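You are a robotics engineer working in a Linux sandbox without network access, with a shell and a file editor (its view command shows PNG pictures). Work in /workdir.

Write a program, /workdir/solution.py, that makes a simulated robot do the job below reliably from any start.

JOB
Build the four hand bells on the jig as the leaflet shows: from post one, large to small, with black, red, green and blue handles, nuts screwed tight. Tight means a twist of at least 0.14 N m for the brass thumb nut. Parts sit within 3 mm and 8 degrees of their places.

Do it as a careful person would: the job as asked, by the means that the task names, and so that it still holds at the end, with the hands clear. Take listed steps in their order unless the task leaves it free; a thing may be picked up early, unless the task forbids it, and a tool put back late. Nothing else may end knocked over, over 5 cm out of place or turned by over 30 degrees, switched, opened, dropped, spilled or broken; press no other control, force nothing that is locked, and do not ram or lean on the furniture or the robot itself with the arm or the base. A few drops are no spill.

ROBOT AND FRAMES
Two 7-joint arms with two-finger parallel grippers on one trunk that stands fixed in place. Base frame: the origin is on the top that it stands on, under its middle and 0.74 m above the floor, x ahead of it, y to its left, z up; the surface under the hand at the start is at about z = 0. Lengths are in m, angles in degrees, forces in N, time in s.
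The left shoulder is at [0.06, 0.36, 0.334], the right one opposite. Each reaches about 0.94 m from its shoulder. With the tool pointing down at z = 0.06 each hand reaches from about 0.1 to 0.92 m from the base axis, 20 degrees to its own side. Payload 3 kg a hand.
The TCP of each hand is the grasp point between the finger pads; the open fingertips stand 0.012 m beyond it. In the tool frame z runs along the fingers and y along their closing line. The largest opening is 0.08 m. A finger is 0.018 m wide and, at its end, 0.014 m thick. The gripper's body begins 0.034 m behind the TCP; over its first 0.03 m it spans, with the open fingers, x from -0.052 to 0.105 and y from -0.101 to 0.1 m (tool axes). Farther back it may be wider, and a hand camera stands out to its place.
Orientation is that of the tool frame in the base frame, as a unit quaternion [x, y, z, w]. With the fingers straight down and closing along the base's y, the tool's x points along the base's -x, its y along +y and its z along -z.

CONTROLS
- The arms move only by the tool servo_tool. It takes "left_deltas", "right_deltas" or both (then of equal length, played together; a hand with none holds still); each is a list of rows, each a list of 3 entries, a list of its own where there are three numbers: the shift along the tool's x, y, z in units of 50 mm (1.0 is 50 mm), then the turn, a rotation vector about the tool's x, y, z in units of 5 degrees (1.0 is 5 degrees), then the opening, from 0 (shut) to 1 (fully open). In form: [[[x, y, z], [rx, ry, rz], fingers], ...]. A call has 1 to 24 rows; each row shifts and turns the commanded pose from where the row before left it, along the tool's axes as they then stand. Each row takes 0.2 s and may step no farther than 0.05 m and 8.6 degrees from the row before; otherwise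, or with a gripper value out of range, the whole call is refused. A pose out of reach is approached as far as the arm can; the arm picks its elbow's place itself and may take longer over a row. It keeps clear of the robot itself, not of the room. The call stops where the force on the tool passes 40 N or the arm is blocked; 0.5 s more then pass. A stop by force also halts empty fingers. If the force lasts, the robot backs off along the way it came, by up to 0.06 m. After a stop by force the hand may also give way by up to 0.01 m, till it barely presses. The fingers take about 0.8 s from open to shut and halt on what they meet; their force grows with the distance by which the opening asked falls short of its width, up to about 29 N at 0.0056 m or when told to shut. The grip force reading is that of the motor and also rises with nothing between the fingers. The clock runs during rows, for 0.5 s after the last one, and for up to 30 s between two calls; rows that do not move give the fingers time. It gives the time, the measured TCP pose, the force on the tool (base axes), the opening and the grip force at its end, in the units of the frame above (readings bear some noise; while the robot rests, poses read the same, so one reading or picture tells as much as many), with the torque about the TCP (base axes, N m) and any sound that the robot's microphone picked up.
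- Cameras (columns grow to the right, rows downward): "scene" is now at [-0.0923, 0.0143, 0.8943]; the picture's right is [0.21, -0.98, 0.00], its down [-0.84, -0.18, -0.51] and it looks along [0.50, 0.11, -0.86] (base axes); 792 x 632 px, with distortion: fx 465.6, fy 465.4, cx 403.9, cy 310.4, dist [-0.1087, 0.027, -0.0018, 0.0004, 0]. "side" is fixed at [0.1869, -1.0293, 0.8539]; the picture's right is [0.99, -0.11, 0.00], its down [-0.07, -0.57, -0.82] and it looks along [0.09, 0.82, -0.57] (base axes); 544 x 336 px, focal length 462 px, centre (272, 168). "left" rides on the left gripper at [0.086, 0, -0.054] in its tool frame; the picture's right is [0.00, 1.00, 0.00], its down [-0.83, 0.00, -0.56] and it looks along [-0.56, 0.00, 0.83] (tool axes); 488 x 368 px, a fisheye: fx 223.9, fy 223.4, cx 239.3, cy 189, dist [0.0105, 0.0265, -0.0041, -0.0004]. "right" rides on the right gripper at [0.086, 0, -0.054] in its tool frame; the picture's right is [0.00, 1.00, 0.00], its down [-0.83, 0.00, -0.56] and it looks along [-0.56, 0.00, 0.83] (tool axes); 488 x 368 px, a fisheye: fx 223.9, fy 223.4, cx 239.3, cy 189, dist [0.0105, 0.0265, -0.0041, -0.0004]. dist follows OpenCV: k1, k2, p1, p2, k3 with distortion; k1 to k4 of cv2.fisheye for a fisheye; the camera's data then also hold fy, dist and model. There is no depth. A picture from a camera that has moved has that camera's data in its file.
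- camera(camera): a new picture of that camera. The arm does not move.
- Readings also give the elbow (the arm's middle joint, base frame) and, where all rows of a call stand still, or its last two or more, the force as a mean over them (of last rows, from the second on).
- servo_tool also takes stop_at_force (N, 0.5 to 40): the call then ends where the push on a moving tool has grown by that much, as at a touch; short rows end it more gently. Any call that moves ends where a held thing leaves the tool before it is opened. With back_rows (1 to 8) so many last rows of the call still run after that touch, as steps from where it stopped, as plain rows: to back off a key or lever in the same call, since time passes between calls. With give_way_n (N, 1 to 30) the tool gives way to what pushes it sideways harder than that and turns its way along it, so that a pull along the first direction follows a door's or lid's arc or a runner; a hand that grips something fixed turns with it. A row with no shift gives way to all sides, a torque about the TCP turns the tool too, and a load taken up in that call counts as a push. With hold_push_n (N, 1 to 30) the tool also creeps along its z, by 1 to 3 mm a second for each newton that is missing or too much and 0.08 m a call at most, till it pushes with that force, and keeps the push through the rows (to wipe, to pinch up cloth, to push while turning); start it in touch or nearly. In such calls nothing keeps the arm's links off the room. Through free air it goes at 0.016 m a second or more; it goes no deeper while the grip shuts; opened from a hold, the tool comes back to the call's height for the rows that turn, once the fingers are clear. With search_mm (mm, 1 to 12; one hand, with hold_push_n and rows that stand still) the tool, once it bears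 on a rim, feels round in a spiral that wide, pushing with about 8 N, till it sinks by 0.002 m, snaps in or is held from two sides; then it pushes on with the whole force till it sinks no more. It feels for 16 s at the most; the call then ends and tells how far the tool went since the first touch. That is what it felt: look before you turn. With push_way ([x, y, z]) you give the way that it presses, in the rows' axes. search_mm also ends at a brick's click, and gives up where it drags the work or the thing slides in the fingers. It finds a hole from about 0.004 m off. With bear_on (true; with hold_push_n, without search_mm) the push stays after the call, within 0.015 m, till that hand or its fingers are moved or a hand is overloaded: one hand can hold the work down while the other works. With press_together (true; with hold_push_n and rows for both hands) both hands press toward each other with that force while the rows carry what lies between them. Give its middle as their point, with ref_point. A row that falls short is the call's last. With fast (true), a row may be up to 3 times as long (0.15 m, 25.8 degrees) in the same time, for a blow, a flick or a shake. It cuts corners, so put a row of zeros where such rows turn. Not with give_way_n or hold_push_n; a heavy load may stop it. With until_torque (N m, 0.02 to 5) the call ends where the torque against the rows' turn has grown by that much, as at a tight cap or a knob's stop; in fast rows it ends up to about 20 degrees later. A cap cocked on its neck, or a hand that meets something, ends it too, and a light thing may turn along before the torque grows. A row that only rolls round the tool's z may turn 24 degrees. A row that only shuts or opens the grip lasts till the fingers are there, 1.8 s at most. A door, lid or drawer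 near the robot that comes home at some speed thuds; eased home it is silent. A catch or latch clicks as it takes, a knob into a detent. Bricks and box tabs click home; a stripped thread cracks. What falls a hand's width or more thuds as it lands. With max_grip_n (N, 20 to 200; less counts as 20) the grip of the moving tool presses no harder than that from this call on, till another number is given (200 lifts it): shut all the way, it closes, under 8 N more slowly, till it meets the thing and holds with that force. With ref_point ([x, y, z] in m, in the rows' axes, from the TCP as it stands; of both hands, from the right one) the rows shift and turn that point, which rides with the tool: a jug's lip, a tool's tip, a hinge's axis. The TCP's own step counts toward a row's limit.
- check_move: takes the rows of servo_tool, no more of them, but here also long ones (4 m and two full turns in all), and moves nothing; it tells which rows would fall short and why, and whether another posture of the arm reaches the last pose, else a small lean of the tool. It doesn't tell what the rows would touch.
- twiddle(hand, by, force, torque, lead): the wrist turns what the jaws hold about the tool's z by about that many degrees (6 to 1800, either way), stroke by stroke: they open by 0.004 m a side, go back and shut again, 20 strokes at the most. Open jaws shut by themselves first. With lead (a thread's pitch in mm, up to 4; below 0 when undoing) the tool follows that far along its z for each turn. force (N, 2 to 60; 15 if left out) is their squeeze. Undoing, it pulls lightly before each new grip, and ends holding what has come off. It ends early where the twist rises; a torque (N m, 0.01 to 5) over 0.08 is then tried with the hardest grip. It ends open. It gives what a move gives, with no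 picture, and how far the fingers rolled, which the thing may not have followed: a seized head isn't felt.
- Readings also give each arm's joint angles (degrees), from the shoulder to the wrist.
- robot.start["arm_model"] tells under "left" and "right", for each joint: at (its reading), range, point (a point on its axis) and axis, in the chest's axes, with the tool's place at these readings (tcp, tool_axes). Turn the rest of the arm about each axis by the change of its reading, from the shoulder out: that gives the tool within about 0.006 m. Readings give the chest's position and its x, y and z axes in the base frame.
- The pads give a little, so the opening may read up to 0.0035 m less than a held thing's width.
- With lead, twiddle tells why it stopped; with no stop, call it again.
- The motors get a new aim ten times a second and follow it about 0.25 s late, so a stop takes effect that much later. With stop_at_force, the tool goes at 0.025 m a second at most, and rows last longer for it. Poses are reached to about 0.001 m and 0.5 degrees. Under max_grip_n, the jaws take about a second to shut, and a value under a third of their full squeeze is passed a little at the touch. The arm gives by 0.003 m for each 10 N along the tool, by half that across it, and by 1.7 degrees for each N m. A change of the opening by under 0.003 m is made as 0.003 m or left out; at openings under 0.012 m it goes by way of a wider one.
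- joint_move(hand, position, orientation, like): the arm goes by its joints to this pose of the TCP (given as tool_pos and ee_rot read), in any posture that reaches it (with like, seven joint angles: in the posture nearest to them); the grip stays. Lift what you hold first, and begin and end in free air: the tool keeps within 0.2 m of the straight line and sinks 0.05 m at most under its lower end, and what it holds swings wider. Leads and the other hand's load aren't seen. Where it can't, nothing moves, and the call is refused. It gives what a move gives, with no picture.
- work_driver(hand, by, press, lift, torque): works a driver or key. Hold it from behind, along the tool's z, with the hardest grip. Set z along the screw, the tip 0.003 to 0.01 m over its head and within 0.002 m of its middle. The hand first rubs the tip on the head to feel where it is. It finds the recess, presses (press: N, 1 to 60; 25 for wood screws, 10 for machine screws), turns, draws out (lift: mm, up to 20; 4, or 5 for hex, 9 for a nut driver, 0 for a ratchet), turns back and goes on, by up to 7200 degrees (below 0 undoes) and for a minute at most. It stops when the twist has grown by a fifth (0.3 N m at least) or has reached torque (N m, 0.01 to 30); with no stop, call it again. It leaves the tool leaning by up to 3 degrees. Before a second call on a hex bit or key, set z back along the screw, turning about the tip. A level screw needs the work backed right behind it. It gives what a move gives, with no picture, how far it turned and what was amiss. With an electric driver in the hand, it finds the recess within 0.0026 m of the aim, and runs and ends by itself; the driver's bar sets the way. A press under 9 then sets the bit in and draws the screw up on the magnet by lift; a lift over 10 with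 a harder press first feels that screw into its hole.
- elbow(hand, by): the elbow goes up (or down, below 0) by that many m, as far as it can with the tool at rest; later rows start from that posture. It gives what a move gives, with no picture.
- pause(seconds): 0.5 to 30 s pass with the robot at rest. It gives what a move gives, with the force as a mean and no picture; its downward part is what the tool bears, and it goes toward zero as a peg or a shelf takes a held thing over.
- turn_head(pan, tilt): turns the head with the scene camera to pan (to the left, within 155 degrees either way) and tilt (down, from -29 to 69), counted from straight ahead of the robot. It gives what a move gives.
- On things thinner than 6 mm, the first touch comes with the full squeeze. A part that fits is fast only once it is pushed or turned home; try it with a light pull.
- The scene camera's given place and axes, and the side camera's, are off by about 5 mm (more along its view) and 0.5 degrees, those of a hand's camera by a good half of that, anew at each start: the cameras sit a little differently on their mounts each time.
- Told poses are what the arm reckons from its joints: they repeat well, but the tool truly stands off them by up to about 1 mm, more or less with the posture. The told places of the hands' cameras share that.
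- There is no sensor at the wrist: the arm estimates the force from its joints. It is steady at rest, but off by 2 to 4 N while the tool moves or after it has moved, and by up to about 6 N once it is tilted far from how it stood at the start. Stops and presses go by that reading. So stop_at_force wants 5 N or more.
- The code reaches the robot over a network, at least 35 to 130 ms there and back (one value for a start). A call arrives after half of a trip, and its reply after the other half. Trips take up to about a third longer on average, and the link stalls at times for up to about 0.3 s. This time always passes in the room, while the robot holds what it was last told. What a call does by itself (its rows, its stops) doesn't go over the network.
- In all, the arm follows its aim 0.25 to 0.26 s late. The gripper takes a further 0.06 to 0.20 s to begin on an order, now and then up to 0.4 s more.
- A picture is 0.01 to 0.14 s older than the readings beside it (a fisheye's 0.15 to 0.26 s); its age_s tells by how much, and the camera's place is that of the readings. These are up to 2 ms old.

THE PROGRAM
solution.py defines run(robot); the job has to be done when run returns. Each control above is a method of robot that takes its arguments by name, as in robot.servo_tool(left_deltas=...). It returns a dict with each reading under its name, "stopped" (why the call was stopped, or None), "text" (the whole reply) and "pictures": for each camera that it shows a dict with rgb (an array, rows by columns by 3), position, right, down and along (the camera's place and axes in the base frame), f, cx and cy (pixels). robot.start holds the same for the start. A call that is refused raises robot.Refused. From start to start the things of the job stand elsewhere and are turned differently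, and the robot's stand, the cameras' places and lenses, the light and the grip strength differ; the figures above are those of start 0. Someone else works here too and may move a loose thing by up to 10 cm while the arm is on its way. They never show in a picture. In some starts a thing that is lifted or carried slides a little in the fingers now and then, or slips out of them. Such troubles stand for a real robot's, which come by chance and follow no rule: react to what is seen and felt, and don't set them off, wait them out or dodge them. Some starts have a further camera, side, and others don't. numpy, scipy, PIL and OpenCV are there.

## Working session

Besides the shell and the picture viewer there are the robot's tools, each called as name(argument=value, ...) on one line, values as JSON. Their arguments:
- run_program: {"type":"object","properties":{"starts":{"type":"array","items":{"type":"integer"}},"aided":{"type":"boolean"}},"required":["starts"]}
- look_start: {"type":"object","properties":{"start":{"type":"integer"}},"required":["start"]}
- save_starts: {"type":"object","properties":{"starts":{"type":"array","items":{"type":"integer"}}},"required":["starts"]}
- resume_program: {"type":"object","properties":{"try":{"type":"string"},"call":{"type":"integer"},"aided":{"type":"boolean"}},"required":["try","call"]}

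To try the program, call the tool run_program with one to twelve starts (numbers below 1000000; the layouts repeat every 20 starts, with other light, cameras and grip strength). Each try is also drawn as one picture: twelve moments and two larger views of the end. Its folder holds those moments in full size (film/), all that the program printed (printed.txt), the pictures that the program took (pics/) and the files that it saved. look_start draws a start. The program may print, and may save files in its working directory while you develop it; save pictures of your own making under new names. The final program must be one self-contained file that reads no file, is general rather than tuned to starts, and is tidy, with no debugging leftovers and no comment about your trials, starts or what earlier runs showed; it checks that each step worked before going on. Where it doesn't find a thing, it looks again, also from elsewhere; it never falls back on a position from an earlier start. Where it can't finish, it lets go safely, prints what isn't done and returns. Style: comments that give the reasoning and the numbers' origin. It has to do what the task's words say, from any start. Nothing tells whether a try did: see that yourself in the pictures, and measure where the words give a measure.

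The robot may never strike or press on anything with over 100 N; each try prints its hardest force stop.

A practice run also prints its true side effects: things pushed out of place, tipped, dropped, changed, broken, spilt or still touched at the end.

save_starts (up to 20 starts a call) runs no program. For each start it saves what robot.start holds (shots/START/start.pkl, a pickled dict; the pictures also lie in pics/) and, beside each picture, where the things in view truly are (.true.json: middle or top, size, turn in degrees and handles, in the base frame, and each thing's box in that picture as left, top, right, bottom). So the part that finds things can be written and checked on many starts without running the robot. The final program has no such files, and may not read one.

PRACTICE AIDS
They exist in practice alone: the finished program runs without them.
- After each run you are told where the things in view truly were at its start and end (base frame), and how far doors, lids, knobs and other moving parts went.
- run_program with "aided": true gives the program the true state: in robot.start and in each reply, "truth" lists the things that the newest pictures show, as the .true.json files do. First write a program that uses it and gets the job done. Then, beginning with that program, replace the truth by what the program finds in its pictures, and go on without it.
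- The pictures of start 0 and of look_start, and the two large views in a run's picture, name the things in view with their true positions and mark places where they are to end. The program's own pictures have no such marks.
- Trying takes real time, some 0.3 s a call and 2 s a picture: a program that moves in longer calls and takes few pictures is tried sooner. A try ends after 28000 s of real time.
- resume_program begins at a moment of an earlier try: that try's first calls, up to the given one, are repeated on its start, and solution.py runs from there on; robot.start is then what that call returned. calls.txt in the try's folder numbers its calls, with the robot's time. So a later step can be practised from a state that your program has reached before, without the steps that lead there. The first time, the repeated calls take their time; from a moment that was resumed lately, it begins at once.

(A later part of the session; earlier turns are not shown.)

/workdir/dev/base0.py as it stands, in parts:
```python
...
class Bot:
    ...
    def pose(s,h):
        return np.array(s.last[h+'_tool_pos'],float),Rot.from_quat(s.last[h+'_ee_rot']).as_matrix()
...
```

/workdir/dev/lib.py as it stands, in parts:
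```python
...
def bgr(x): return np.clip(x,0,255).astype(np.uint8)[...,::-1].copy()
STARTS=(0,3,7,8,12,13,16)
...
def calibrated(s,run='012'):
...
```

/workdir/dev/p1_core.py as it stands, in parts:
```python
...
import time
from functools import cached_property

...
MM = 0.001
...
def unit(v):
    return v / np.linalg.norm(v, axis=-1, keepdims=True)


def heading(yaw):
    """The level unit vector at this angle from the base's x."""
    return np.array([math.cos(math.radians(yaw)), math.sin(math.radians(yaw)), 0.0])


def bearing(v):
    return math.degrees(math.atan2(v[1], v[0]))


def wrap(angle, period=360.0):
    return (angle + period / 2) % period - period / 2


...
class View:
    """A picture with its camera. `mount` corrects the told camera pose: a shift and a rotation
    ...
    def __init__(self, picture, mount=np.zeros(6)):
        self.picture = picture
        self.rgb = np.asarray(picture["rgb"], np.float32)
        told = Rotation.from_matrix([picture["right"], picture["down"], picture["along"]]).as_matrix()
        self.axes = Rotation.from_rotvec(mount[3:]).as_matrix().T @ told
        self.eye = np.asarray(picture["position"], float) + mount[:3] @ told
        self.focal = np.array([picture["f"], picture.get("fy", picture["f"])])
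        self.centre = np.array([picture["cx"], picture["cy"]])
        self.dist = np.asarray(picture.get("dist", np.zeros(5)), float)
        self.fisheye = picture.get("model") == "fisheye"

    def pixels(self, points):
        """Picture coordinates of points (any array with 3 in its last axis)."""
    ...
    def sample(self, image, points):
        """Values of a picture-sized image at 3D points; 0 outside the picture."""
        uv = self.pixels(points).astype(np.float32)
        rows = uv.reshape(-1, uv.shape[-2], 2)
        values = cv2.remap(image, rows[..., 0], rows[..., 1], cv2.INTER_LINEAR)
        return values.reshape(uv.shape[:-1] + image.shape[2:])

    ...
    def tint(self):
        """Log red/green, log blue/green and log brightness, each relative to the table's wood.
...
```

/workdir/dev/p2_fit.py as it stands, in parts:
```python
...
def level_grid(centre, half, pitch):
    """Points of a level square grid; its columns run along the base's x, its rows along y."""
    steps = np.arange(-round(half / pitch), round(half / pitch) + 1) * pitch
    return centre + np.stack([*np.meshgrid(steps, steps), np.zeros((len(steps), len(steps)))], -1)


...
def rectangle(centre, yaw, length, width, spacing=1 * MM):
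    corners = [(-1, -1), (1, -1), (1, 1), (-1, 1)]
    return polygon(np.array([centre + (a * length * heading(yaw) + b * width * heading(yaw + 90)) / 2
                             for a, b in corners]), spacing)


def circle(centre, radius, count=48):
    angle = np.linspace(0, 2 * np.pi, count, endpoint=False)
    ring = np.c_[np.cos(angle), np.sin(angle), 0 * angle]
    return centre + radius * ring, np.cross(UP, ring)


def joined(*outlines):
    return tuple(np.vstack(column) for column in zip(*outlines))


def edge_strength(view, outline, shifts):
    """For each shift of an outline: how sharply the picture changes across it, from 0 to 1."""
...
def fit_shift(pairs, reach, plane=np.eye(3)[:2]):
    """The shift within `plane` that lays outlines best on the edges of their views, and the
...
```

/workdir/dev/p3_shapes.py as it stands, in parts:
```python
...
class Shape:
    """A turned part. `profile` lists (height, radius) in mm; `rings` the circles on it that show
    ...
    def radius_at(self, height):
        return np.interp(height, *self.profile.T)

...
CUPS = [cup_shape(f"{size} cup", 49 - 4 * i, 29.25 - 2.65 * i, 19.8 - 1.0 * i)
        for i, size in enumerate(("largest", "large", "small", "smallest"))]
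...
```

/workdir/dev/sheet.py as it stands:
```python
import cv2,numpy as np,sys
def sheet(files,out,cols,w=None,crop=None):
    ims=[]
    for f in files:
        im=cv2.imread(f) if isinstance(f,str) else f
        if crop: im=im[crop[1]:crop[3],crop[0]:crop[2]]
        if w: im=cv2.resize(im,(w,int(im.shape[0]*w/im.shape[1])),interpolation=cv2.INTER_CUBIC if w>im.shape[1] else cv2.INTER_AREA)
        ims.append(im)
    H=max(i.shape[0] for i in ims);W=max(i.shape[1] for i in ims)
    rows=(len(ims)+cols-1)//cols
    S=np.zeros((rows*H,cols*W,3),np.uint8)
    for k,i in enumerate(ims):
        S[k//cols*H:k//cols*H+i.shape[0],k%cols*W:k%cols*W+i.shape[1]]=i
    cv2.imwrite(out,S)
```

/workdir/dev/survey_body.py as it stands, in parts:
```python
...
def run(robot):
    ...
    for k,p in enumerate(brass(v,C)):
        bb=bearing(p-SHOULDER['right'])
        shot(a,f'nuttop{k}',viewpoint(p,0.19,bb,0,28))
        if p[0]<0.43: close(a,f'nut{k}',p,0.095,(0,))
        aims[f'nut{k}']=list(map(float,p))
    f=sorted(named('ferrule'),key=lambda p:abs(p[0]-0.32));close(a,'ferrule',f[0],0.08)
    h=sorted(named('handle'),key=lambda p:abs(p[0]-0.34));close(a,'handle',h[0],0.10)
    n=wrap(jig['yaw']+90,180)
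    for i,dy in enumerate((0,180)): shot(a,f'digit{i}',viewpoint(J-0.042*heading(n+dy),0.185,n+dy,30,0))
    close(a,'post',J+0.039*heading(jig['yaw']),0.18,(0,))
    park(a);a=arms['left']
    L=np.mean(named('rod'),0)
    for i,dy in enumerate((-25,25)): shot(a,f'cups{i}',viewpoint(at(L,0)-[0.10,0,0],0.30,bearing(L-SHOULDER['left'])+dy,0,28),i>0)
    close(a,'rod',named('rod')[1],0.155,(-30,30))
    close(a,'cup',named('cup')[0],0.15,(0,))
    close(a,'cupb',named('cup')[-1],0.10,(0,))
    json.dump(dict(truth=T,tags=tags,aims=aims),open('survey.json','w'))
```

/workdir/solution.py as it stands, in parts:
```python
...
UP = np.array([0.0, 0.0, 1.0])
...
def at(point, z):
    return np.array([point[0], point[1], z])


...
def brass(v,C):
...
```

```bash
cd /workdir/dev; sed -i '2d;3s/.*/S={}/' t3.py; sed -i '/^cols=/,$d' t3.py; cat >> t3.py <<'E'
for k in S:
    x=np.vstack(S[k]);print(f'{k:7s}',len(x),*[np.percentile(x[:,i],[3,25,50,75,97]) for i in range(3)])
E
python t3.py; cat > t2.py <<'E'
from lib import *
ims=[]
for s in (0,3,7,8,12,16):
    V,T,A=calibrated(s);v=V['scene']
    g=level_grid(np.array([0.4,0.15,0.02]),0.56,0.004)[::-1,::-1].transpose(1,0,2)[45:230];t=v.sample(v.tint,g)
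    ims+=[bgr(v.sample(v.rgb,g))]+[cv2.applyColorMap(np.clip(128+t[...,i]*k,0,255).astype(np.uint8),cv2.COLORMAP_JET) for i,k in enumerate((250,200,90))]
    J=np.array(T['hand bell jig'][0]['centre']);dy=-0.1 if J[1]<0.15 else 0
    print(s,[v.sample(v.tint,np.array([p]))[0] for p in([.15,0,0],at(J,0.023),[.3,-.1+dy,0],[.53,.2+dy,0.04],[.53,-.15+dy,0.05],[.06,0,0.03])])
sheet(ims,'a.png',4)
E
python t2.py
```

```text
copper  1168 [-0.12  0.21  0.3   0.33  0.37] [-0.21 -0.14 -0.1  -0.05  0.19] [-1.13 -0.6  -0.33  0.15  0.62]
floor   900 [-0.08 -0.06 -0.06 -0.04  0.04] [-0.04  0.03  0.05  0.06  0.08] [-0.36  0.04  0.18  0.28  0.48]
black   224 [-0.13 -0.08 -0.05 -0.02  0.02] [-0.02  0.03  0.07  0.13  0.21] [-2.11 -1.42 -1.25 -1.11 -0.82]
red     192 [0.45 0.67 0.76 0.87 1.06] [-0.06 -0.01  0.04  0.11  0.17] [-1.45 -1.02 -0.84 -0.67 -0.33]
green   200 [-0.79 -0.63 -0.55 -0.47 -0.34] [-0.28 -0.23 -0.21 -0.17 -0.09] [-1.52 -1.12 -0.98 -0.8  -0.46]
nut     1180 [-0.04  0.03  0.07  0.1   0.17] [-0.75 -0.58 -0.49 -0.35 -0.08] [-1.04 -0.66 -0.48 -0.27  0.17]
felt    468 [-0.26 -0.24 -0.22 -0.19  0.05] [-0.21  0.47  0.5   0.52  0.55] [-1.27 -0.81 -0.71 -0.54  0.06]
jig     39 [-0.22 -0.2  -0.18 -0.17 -0.15] [0.24 0.25 0.26 0.27 0.29] [-0.77 -0.42 -0.23 -0.11 -0.02]
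cup     484 [-0.13 -0.02  0.03  0.06  0.1 ] [-0.63 -0.54 -0.48 -0.29  0.1 ] [-1.   -0.59 -0.29  0.14  0.57]
0 [array([ 0.01, -0.  , -0.02], dtype=float32), array([-0.16,  0.24, -0.35], dtype=float32), array([-0.06,  0.05,  0.23], dtype=float32), array([-0.6 ,  0.34, -0.06], dtype=float32), array([-0.04,  0.13,  0.26], dtype=float32), array([-0.15,  0.3 , -1.03], dtype=float32)]
3 [array([-0.  , -0.01, -0.04], dtype=float32), array([-0.18,  0.26, -0.25], dtype=float32), array([-0.07,  0.07,  0.41], dtype=float32), array([-0.62,  0.36,  0.07], dtype=float32), array([-0.07,  0.01,  0.2 ], dtype=float32), array([-0.16,  0.3 , -0.98], dtype=float32)]
7 [array([ 0.02, -0.02, -0.08], dtype=float32), array([-0.16,  0.24, -0.33], dtype=float32), array([-0.06,  0.05,  0.26], dtype=float32), array([-0.47,  0.33, -0.  ], dtype=float32), array([-0.09,  0.15,  0.38], dtype=float32), array([-0.14,  0.3 , -1.03], dtype=float32)]
8 [array([-0.01,  0.  ,  0.02], dtype=float32), array([-0.14,  0.23, -0.3 ], dtype=float32), array([-0.05,  0.06,  0.31], dtype=float32), array([-0.48,  0.33,  0.  ], dtype=float32), array([-0.08,  0.14,  0.35], dtype=float32), array([-0.16,  0.28, -1.07], dtype=float32)]
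12 [array([-0.01, -0.01, -0.  ], dtype=float32), array([-0.17,  0.23, -0.22], dtype=float32), array([-0.06,  0.05,  0.23], dtype=float32), array([-0.61,  0.36,  0.02], dtype=float32), array([-0.01, -0.06, -0.48], dtype=float32), array([-0.15,  0.28, -1.01], dtype=float32)]
16 [array([-0.01, -0.01,  0.06], dtype=float32), array([-0.14,  0.22, -0.26], dtype=float32), array([-0.07,  0.05,  0.37], dtype=float32), array([-0.61,  0.35, -0.  ], dtype=float32), array([-0.1 ,  0.12,  0.32], dtype=float32), array([-0.15,  0.33, -1.03], dtype=float32)]
```

View /workdir/dev/a.png

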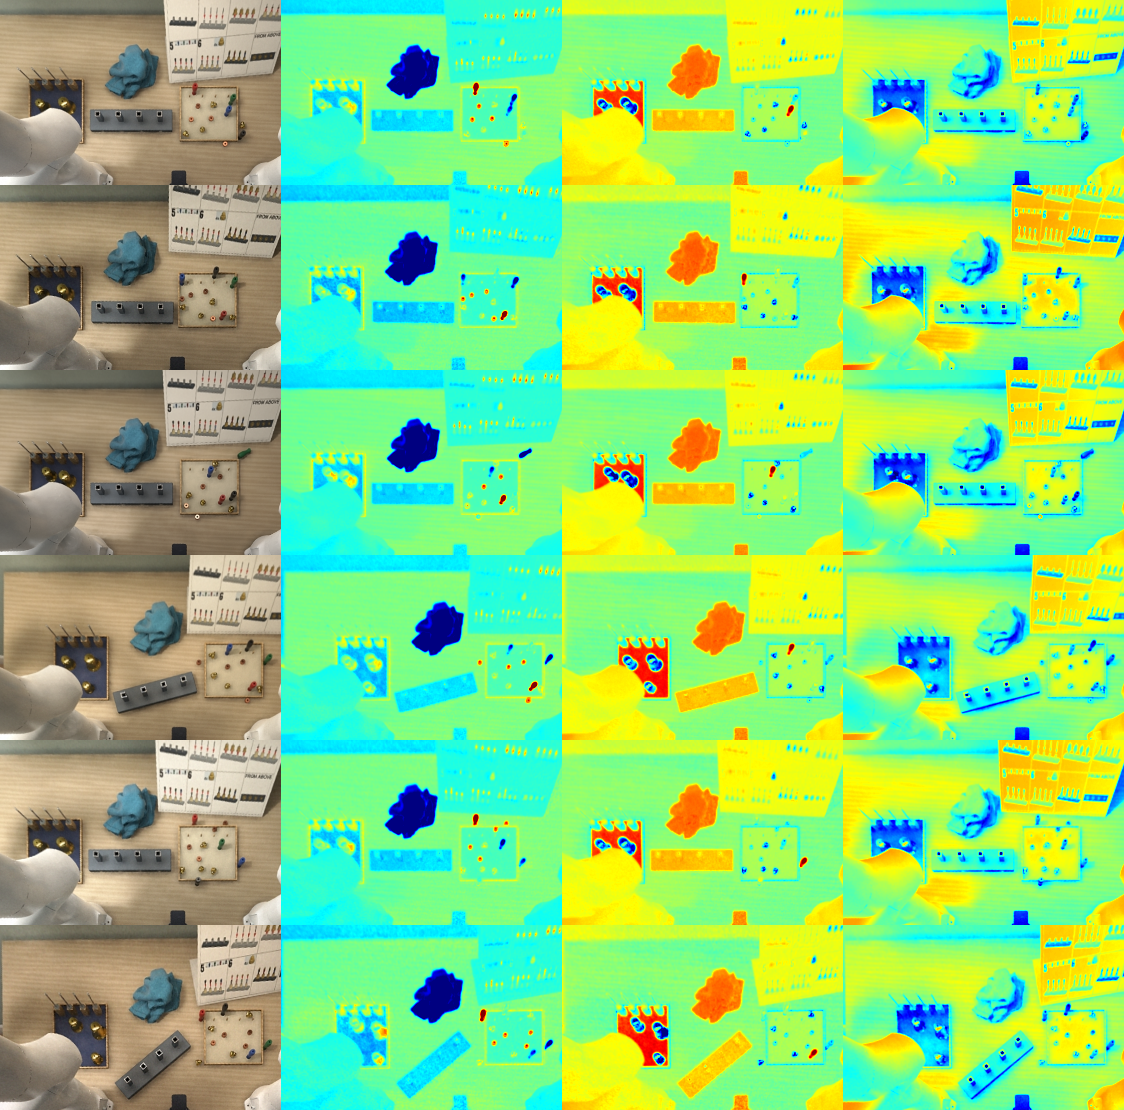

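```bash
cd /workdir/dev
cat > t2.py <<'E'
from lib import *
V,T,A=calibrated(0)
def top(v,c,hx,hy,s):
    x=np.arange(-hx,hx,1/s)+c[0];y=np.arange(-hy,hy,1/s)+c[1];X,Y=np.meshgrid(x,y)
    im=bgr(255*(v.sample(v.rgb,np.stack([X,Y,0*X+c[2]],-1)*1e-3)/230)**0.7)
    for a in range(0,800,10):
        for b in range(-400,800,10):
            if x[0]<=a<x[-1] and y[0]<=b<y[-1]:
                u,w=int((a-x[0])*s),int((b-y[0])*s);cv2.circle(im,(u,w),1 if (a%50 or b%50) else 2,(0,0,255),-1)
                if a%50==0 and b%50==0: cv2.putText(im,f'{a},{b}',(u+3,w-3),0,0.35,(0,0,0))
    return im
ims=[top(V['tray0'],(325,-125,16),130,130,3),top(V['cups0'],(335,495,16),130,130,3)]
a=np.hstack(ims);row=[]
for s in (0,3,13,16):
    V,T,A=calibrated(s);j=T['hand bell jig'][0];n=wrap(j['yaw']+90,180)
    for i in (0,1):
        v=V[f'digit{i}'];f=heading(n+180*i);o=at(j['centre'],0)-0.042*f
        X,Z=np.meshgrid(np.arange(-170,170,1/2.29),np.arange(35,-8,-1/2.29))
        row.append(bgr(255*(v.sample(v.rgb,o+(X[...,None]*np.cross(f,UP)+Z[...,None]*UP)*1e-3)/150)**0.7)[:,:780])
row=[np.pad(r,((0,0),(0,780-r.shape[1]),(0,0))) for r in row]
cv2.imwrite('a.png',np.vstack([a[:,:1560]]+[np.hstack(row[k:k+2]) for k in range(0,8,2)]))
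E
python t2.py
```

```text
(no output)
```

View /workdir/dev/a.png

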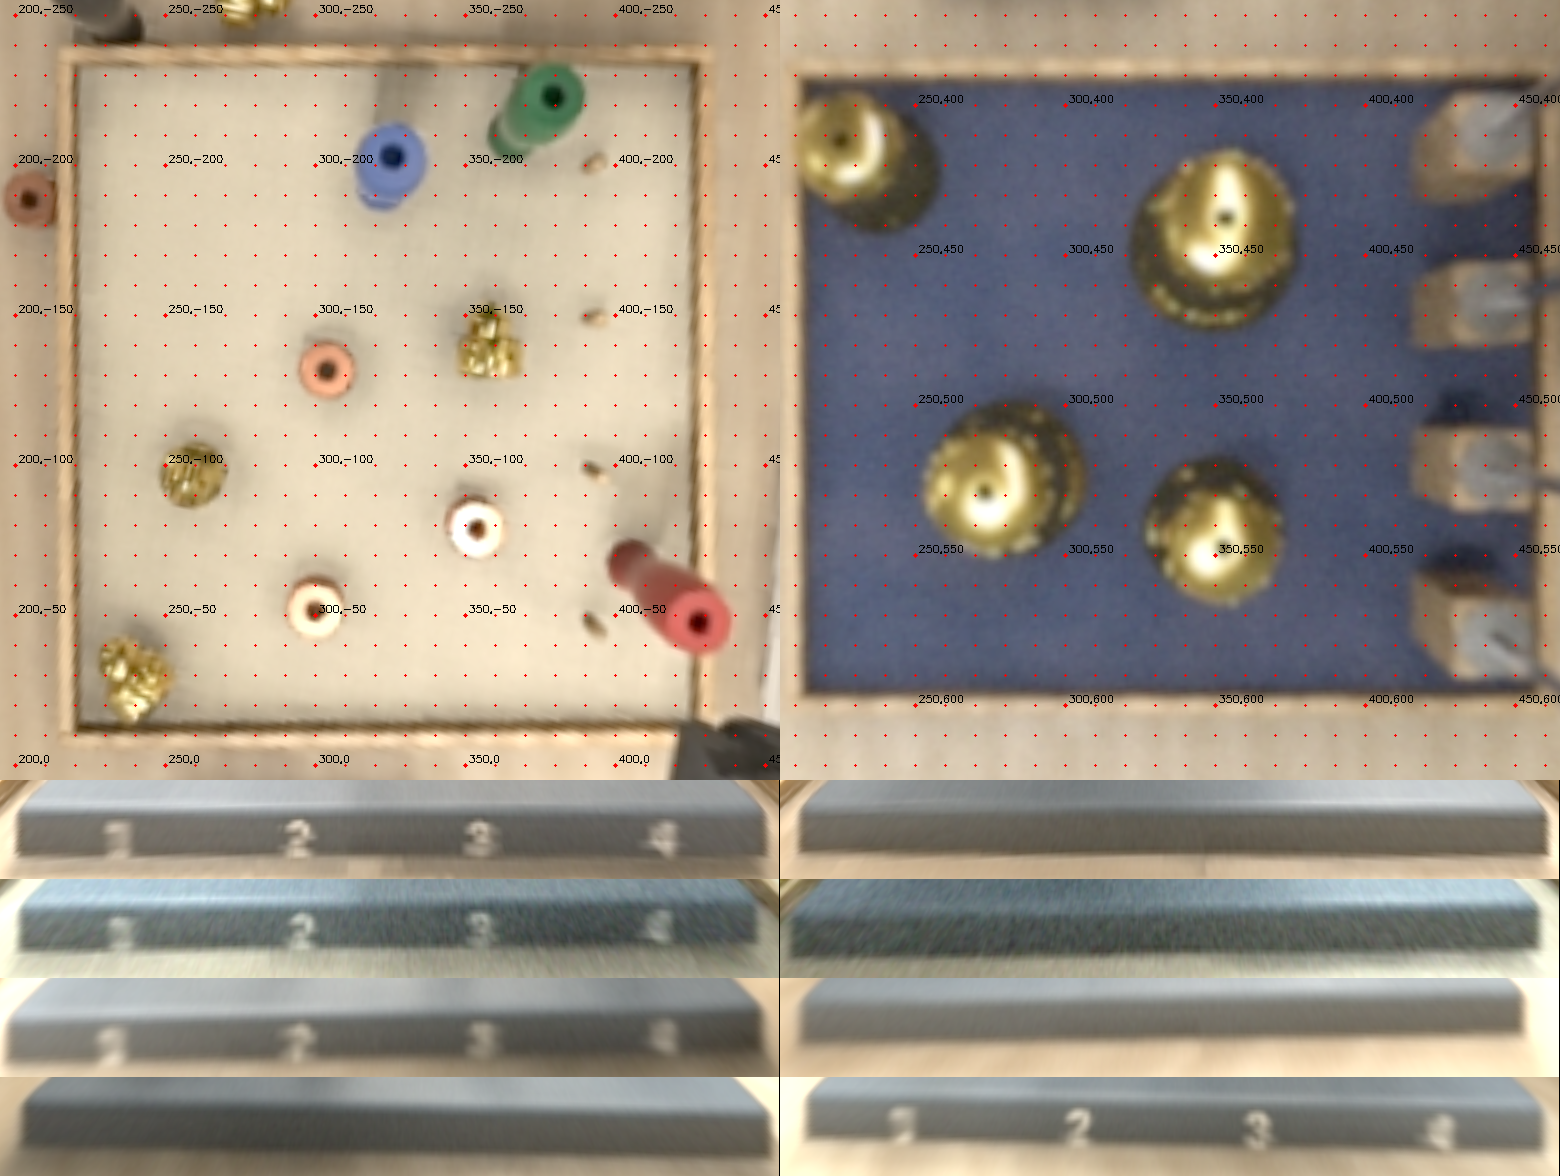

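```bash
cd /workdir/dev; cat >> p3_shapes.py <<'E'
# The rod from its collar up; its square shank and its clapper hang 35 mm under the collar.
ROD = Shape("rod", None, [(0, 10.5), (2, 10.5), (2.1, 2.5), (77, 2.5)], [(2, 10.5), (77, 2.5)])
SHAFT = Shape("shaft", None, [(0, 2.5), (50, 2.5)])
ROD_HANG = 0.035


@dataclass
class Part:
    """A part somewhere: `base` is the middle of its lower face and `axis` points to its top."""
    shape: Shape
    base: np.ndarray
    axis: np.ndarray

    @property
    def upright(self):
        return self.axis[2] > 0.9

    @property
    def middle(self):
        return self.base + self.axis * self.shape.height / 2

    def hoops(self):
        """Points on the part's surface: one circle for each entry of its profile."""
        across = unit(np.cross(self.axis, [0.3, 0.5, 0.8]))
        ring = circle(np.zeros(3), 1, 24)[0] @ [across, np.cross(self.axis, across), self.axis]
        return np.array([self.base + height * self.axis + radius * ring for height, radius in self.shape.profile])


@dataclass
class Frame:
    """A rectangular thing on the table; its length runs toward `yaw`."""
    centre: np.ndarray
    yaw: float
    length: float
    width: float

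    def point(self, along, across, z):
        return at(self.centre + along * heading(self.yaw) + across * heading(self.yaw + 90), z)

    def holds(self, point, margin=0.0):
        offset = point - self.centre
        return (abs(offset @ heading(self.yaw)) < self.length / 2 + margin
                and abs(offset @ heading(self.yaw + 90)) < self.width / 2 + margin)

    def outline(self, z, inset=0.0):
        return rectangle(at(self.centre, z), self.yaw, self.length - 2 * inset, self.width - 2 * inset, 4 * MM)

    def reversed(self):
        return replace(self, yaw=self.yaw + 180)


# Sizes of the fixtures, measured in pictures. A tray's length runs toward its pegs or rod holders.
JIG_SIZE, PLATE_TOP, POST_TOP = (0.33, 0.084), 0.022, 0.070
POST_SPACING, POST_WIDTH, SOCKET_WIDTH = 0.079, 0.018, 0.0135
CUP_TRAY_SIZE, SMALL_TRAY_SIZE = (0.254, 0.216), (0.218, 0.233)
TRAY_FLOOR, RIM_TOP, RIM_WIDTH = 0.006, 0.016, 0.005
HOLDERS, HOLDER_TOP, HOLDER_WIDTH = [(0.095, (i - 1.5) * 0.05) for i in range(4)], 0.046, 0.024
PEGS, PEG_TOP = [(0.068, (i - 1.5) * 0.051) for i in range(4)], 0.02


def post_top(jig, index):
    """The jig's length runs from post one (index 0) to post four."""
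    return jig.point((index - 1.5) * POST_SPACING, 0, POST_TOP)


def post_outline(jig, index):
    return joined(*(rectangle(post_top(jig, index), jig.yaw, side, side) for side in (POST_WIDTH, SOCKET_WIDTH)))


def jig_outline(jig):
    return joined(jig.outline(PLATE_TOP), *(post_outline(jig, index) for index in range(4)))


def tray_outline(tray):
    return joined(tray.outline(RIM_TOP), tray.outline(RIM_TOP, RIM_WIDTH))
E
sed -i 's/^from functools import cached_property/from dataclasses import dataclass, replace\nfrom functools import cached_property/' p1_core.py
cat > p4_see.py <<'E'
# ------------------------------------------------------------------------------ finding things

def ramp(values, low, high):
    return np.clip((values - low) / (high - low), 0, 1)


def likeness(view, colour):
    """How much each pixel looks like a material, from 0 to 1. The bounds lie midway between the
    material's tint (see View.tint) and that of whatever on the table looks most like it."""
    if colour not in view.likenesses:
        red, blue, light = np.moveaxis(view.tint, 2, 0)

        def close_to(red_there, blue_there, reach):
            return ramp(np.hypot(red - red_there, blue - blue_there), reach, reach / 2)

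        def glare():
            return ramp(light - cv2.GaussianBlur(light, (0, 0), 10), 0.25, 0.4)

        def brass():
            # Closing fills in the white highlights.
            return cv2.morphologyEx(ramp(-blue - 0.8 * abs(red - 0.05), 0.14, 0.3), cv2.MORPH_CLOSE, np.ones((3, 3)))

        rule = {
            "wood": lambda: ramp(red - blue, -0.09, -0.03) * ramp(abs(red), 0.3, 0.2),
            "jig": lambda: close_to(-0.17, 0.25, 0.13) * ramp(light, -1.0, -0.8),
            "felt": lambda: close_to(-0.22, 0.5, 0.25),
            "card": lambda: close_to(-0.06, 0.055, 0.07),
            "brass": brass,
            "copper": lambda: np.maximum(ramp(red + 0.5 * np.minimum(blue + 0.1, 0), 0.12, 0.22) * ramp(red, 0.55, 0.45), glare()),
            "black": lambda: ramp(light, -0.6, -0.95) * close_to(-0.07, 0.1, 0.22),
            "red": lambda: ramp(red, 0.35, 0.5),
            "green": lambda: ramp(-red, 0.22, 0.36) * ramp(-blue, -0.1, 0),
            "blue": lambda: ramp(blue, 0.35, 0.6) * ramp(-red, 0.1, 0.2),
        }[colour]
        view.likenesses[colour] = (rule() * view.clear).astype(np.float32)
    return view.likenesses[colour]


def find_frame(view, colour, size, z, around, reach):
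    """The rectangle that has the most of a colour inside and the most wood around it."""
    pitch = 4 * MM
    grid = level_grid(at(around, z), reach + 0.2, pitch)
    inside, outside = (view.sample(likeness(view, name), grid) for name in (colour, "wood"))
    offsets = level_grid(np.zeros(3), 0.2, pitch)
    best, frame = 0, None
    for yaw in range(-90, 90, 2):
        beyond = np.maximum(abs(offsets @ heading(yaw)) - size[0] / 2, abs(offsets @ heading(yaw + 90)) - size[1] / 2)
        masks = (beyond < 0) & (beyond > -0.03), (beyond > 0) & (beyond < 0.015)
        scores = [cv2.matchTemplate(image, np.float32(mask / mask.sum()), cv2.TM_CCORR)
                  for image, mask in zip((inside, outside), masks)]
        _, score, _, (column, row) = cv2.minMaxLoc(scores[0] * scores[1])
        if score > best:
            best, frame = score, Frame(at(grid[row + len(offsets) // 2, column + len(offsets) // 2], 0), yaw, *size)
    return frame if best > 0.15 else None


def refit_frame(views, frame, outline, reach):
    """Moves and turns a frame till its outline lies on the edges. Also returns their strength."""
    for turns, pitch, reach in ((np.arange(-4, 4.1, 1), 1.5 * MM, reach), (np.arange(-0.6, 0.61, 0.2), 0.5 * MM, 1.5 * MM)):
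        shifts = level_grid(np.zeros(3), reach, pitch).reshape(-1, 3)
        strength = np.array([np.mean([edge_strength(view, outline(replace(frame, yaw=frame.yaw + turn)), shifts)
                                      for view in views], 0) for turn in turns])
        turn, shift = np.unravel_index(strength.argmax(), strength.shape)
        frame = replace(frame, centre=frame.centre + shifts[shift], yaw=frame.yaw + turns[turn])
    return frame, strength.max()


def digit_contrast(view, jig):
    """How much the four places of the digits stand out on the long side of the jig that faces a view."""
    side = np.sign((view.eye - jig.centre) @ heading(jig.yaw + 90))

    def light(along):
        spots = [jig.point(along + a * MM, side * jig.width / 2, z * MM) for a in range(-4, 5) for z in range(5, 15)]
        return view.sample(view.tint[..., 2].copy(), np.array(spots)).mean()

    places = (np.arange(4) - 1.5) * POST_SPACING
    return np.median([light(place) - (light(place - 0.015) + light(place + 0.015)) / 2 for place in places])


def rod_contrast(views, base):
    """Finds a rod near `base` (the underside of its collar) and says how clearly its shaft shows."""
    shift, _ = fit_shift([(view, ROD.outline(view, base)) for view in views], 5 * MM)
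    shaft = base + shift + (ROD.height - SHAFT.height) * UP
    return base + shift, np.mean([edge_strength(view, SHAFT.outline(view, shaft), np.zeros((1, 3)))[0] for view in views])


def silhouette(part, eye, origin, half, pitch):
    """The part's mask on the level grid around `origin`, as cast from a camera's place."""
    hoops = part.hoops()
    flat = eye + (hoops - eye) * (eye[2] - origin[2]) / (eye[2] - hoops[..., 2:])
    cells = ((flat - origin)[..., :2] / pitch + half) * 16
    mask = np.zeros((2 * half + 1, 2 * half + 1), np.uint8)
    for pair in zip(cells, cells[1:]):
        cv2.fillConvexPoly(mask, cv2.convexHull(np.vstack(pair).round().astype(np.int32)), 1, shift=4)
    return mask.astype(np.float32)


def lying(shape, middle, floor, yaw):
    """A part on its side. A cup rests on its mouth and shoulder, any other on its widest hoop."""
    dip = math.atan2(shape.radius - shape.radius_at(0.86 * shape.height), 0.86 * shape.height) if shape in CUPS else 0
    axis = math.cos(dip) * heading(yaw) - math.sin(dip) * UP
    return Part(shape, at(middle - axis * shape.height / 2, floor + shape.radius * math.cos(dip)), axis)


def fit_pose(views, shape, spot, floor, reach=0.012):
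    """The way of standing or lying near a spot that best explains the part's colour in the views.
    Also returns how well it does: the overlap of its silhouette with that colour, 0 to 1."""
    pitch = 1 * MM if shape.height > 0.03 else 0.6 * MM
    half, slack = round(0.95 * max(shape.height, 2 * shape.radius) / pitch), round(reach / pitch)

    def match(parts):
        origin = at(parts[0].middle, floor + min(shape.radius, shape.height / 2))
        grid = level_grid(origin, (half + slack) * pitch, pitch)
        # Hidden pixels speak neither for nor against a pose.
        votes = [view.sample(2 * likeness(view, shape.colour) - view.clear, grid) for view in views]
        results = []
        for part in parts:
            masks = [silhouette(part, view.eye, origin, half, pitch) for view in views]
            scores = sum(cv2.matchTemplate(vote, mask, cv2.TM_CCORR) for vote, mask in zip(votes, masks))
            _, score, _, (column, row) = cv2.minMaxLoc(scores)
            shift = np.array([column - slack, row - slack, 0]) * pitch
            results.append((score, replace(part, base=part.base + shift), 0.5 + score / sum(m.sum() for m in masks) / 2))
        return max(results, key=lambda result: result[0])

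    _, part, overlap = match([Part(shape, at(spot, floor), UP)] + [lying(shape, spot, floor, yaw) for yaw in range(0, 360, 15)])
    if not part.upright:
        yaw = bearing(part.axis)
        _, part, overlap = match([lying(shape, part.middle, floor, yaw + turn) for turn in range(-12, 13, 3)])
    return part, overlap


def colour_spots(views, colour, z, radius, centre, half):
    """Places where the views show about a disc's worth of a colour, the likeliest first."""
    pitch = 1.5 * MM
    grid = level_grid(at(centre, z), half, pitch)
    amount = sum(view.sample(likeness(view, colour), grid) for view in views)
    amount /= np.maximum(1, sum(view.sample(view.clear, grid) for view in views))
    # A surround that has the colour too marks something larger than the part.
    score = cv2.GaussianBlur(amount, (0, 0), 0.6 * radius / pitch) - cv2.GaussianBlur(amount, (0, 0), 2 * radius / pitch)
    peaks = (score > 0.2) & (score == ndimage.maximum_filter(score, round(2 * radius / pitch)))
    return grid[peaks][np.argsort(-score[peaks])][:12]
E
python - <<'E'
s=open('p1_core.py').read()
s=s.replace('''        self.fisheye = picture.get("model") == "fisheye"
''','''        self.fisheye = picture.get("model") == "fisheye"
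        self.likenesses = {}
''')
open('p1_core.py','w').write(s)
E
cat > t2.py <<'E'
from lib import *
import time,pickle
out={}
for s in STARTS:
    V,T,A=calibrated(s);v=V['scene'];t0=time.time()
    j=find_frame(v,'jig',JIG_SIZE,PLATE_TOP,[.35,.15],.35);ct=find_frame(v,'felt',CUP_TRAY_SIZE,TRAY_FLOOR,[.35,.15],.45);st=find_frame(v,'card',SMALL_TRAY_SIZE,TRAY_FLOOR,[.35,.15],.45)
    t1=time.time();J=T['hand bell jig'][0]
    j2,e=refit_frame([V['digit0'],V['digit1']],j,jig_outline,0.018)
    st2,e2=refit_frame([V['tray0'],V['tray1']],st,tray_outline,0.018)
    c1=find_frame(V['cups0'],'felt',CUP_TRAY_SIZE,TRAY_FLOOR,ct.centre,.1);ct2,e3=refit_frame([V['cups0'],V['cups1']],c1,tray_outline,0.009)
    f=lambda F:f'{F.centre[:2]*1e3} {F.yaw:.1f}'
    print(s,'jig',f(j),f(j2),round(e,2),J['centre'][:2],J['yaw'],[round(float(digit_contrast(V[f'digit{i}'],j2)),2) for i in(0,1)],'\n   st',f(st),f(st2),round(e2,2),'ct',f(ct),f(c1),f(ct2),round(e3,2),round(t1-t0,1),round(time.time()-t1,1))
    out[s]=[(F.centre,F.yaw) for F in(j2,st2,ct2)]
pickle.dump(out,open('frames.pkl','wb'))
E
python t2.py
```

```text
0 jig [302. 186.] -90.0 [295.5 190.5] -89.8 0.57 [0.295, 0.19] -90.0 [0.51, -0.01] 
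   st [ 334. -130.] -4.0 [ 323.  -127.5] 0.0 0.54 ct [502. 506.] -90.0 [402. 490.] 0.0 [393.5 492.5] 0.0 0.32 0.6 2.8
3 jig [274. 178.] -90.0 [274. 179.] -90.6 0.57 [0.273, 0.18] -91.0 [0.51, 0.01] 
   st [ 326. -126.] -2.0 [ 326. -122.] 0.0 0.48 ct [510. 494.] -4.0 [410. 490.] 0.0 [399.5 492. ] 0.0 0.32 0.6 2.5
7 jig [286. 186.] -90.0 [295.  190.5] -89.8 0.56 [0.295, 0.19] -90.0 [0.56, 0.01] 
   st [ 326. -122.] -2.0 [ 327. -126.] 0.2 0.5 ct [490. 502.] -90.0 [402. 490.] 0.0 [391.5 492.5] -0.2 0.36 0.6 2.5
8 jig [230.  90.] -74.0 [233.  95.] -75.0 0.54 [0.233, 0.096] 105.0 [0.0, 0.49] 
   st [ 334. -222.] 2.0 [ 324.5 -227. ] -0.2 0.46 ct [322. 414.] -90.0 [334. 394.] 0.0 [332.5 394. ] 0.2 0.6 0.6 2.6
12 jig [302. 194.] -90.0 [295. 189.] -89.8 0.54 [0.295, 0.19] -90.0 [0.49, -0.01] 
   st [ 334. -118.] -2.0 [ 325.5 -123. ] 0.0 0.53 ct [502. 510.] -90.0 [402. 490.] 0.0 [394.  494.5] -0.2 0.33 0.6 2.9
13 jig [210. 102.] 58.0 [211.  97.] 57.6 0.56 [0.213, 0.096] -123.0 [0.49, 0.01] 
   st [ 338. -214.] 88.0 [ 334.5 -218. ] 90.2 0.36 ct [314. 422.] -90.0 [330. 390.] 0.0 [329. 392.] -1.0 0.59 0.6 2.7
16 jig [222.  98.] -50.0 [214.  102.5] -50.4 0.56 [0.214, 0.103] 130.0 [0.0, 0.48] 
   st [ 338. -226.] -2.0 [ 327.5 -228. ] -0.2 0.48 ct [430. 354.] -28.0 [338. 390.] 0.0 [334.  393.5] 0.0 0.56 0.6 3.0
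```

```bash
cd /workdir; ls; ls dev runs | head -80; cat dev/mk.sh
```

```text
__pycache__
dev
pics
runs
shots
solution.py
start0
dev:
a.png
b.png
base0.py
base1.py
cam.py
exp.sh
frames.pkl
kin.py
lib.py
mk.sh
old
p1_core.py
p2_fit.py
p3_shapes.py
p4_see.py
sheet.py
survey_body.py
t.py
t2.py
t3.py

runs:
002_start0
003_start12
004_start12
005_start0
006_start0
007_start0
008_start0
009_start0
010_start0
011_start0
011_start13
012_start0
012_start12
012_start13
012_start16
012_start3
012_start7
012_start8
#!/bin/bash
# usage: mk.sh part1 part2 ... [< body]  -> builds ../solution.py from the parts and stdin
cd /workdir/dev
( for p in "$@"; do cat $p; echo; echo; done; [ -t 0 ] || cat ) > ../solution.py
python -m py_compile ../solution.py
```

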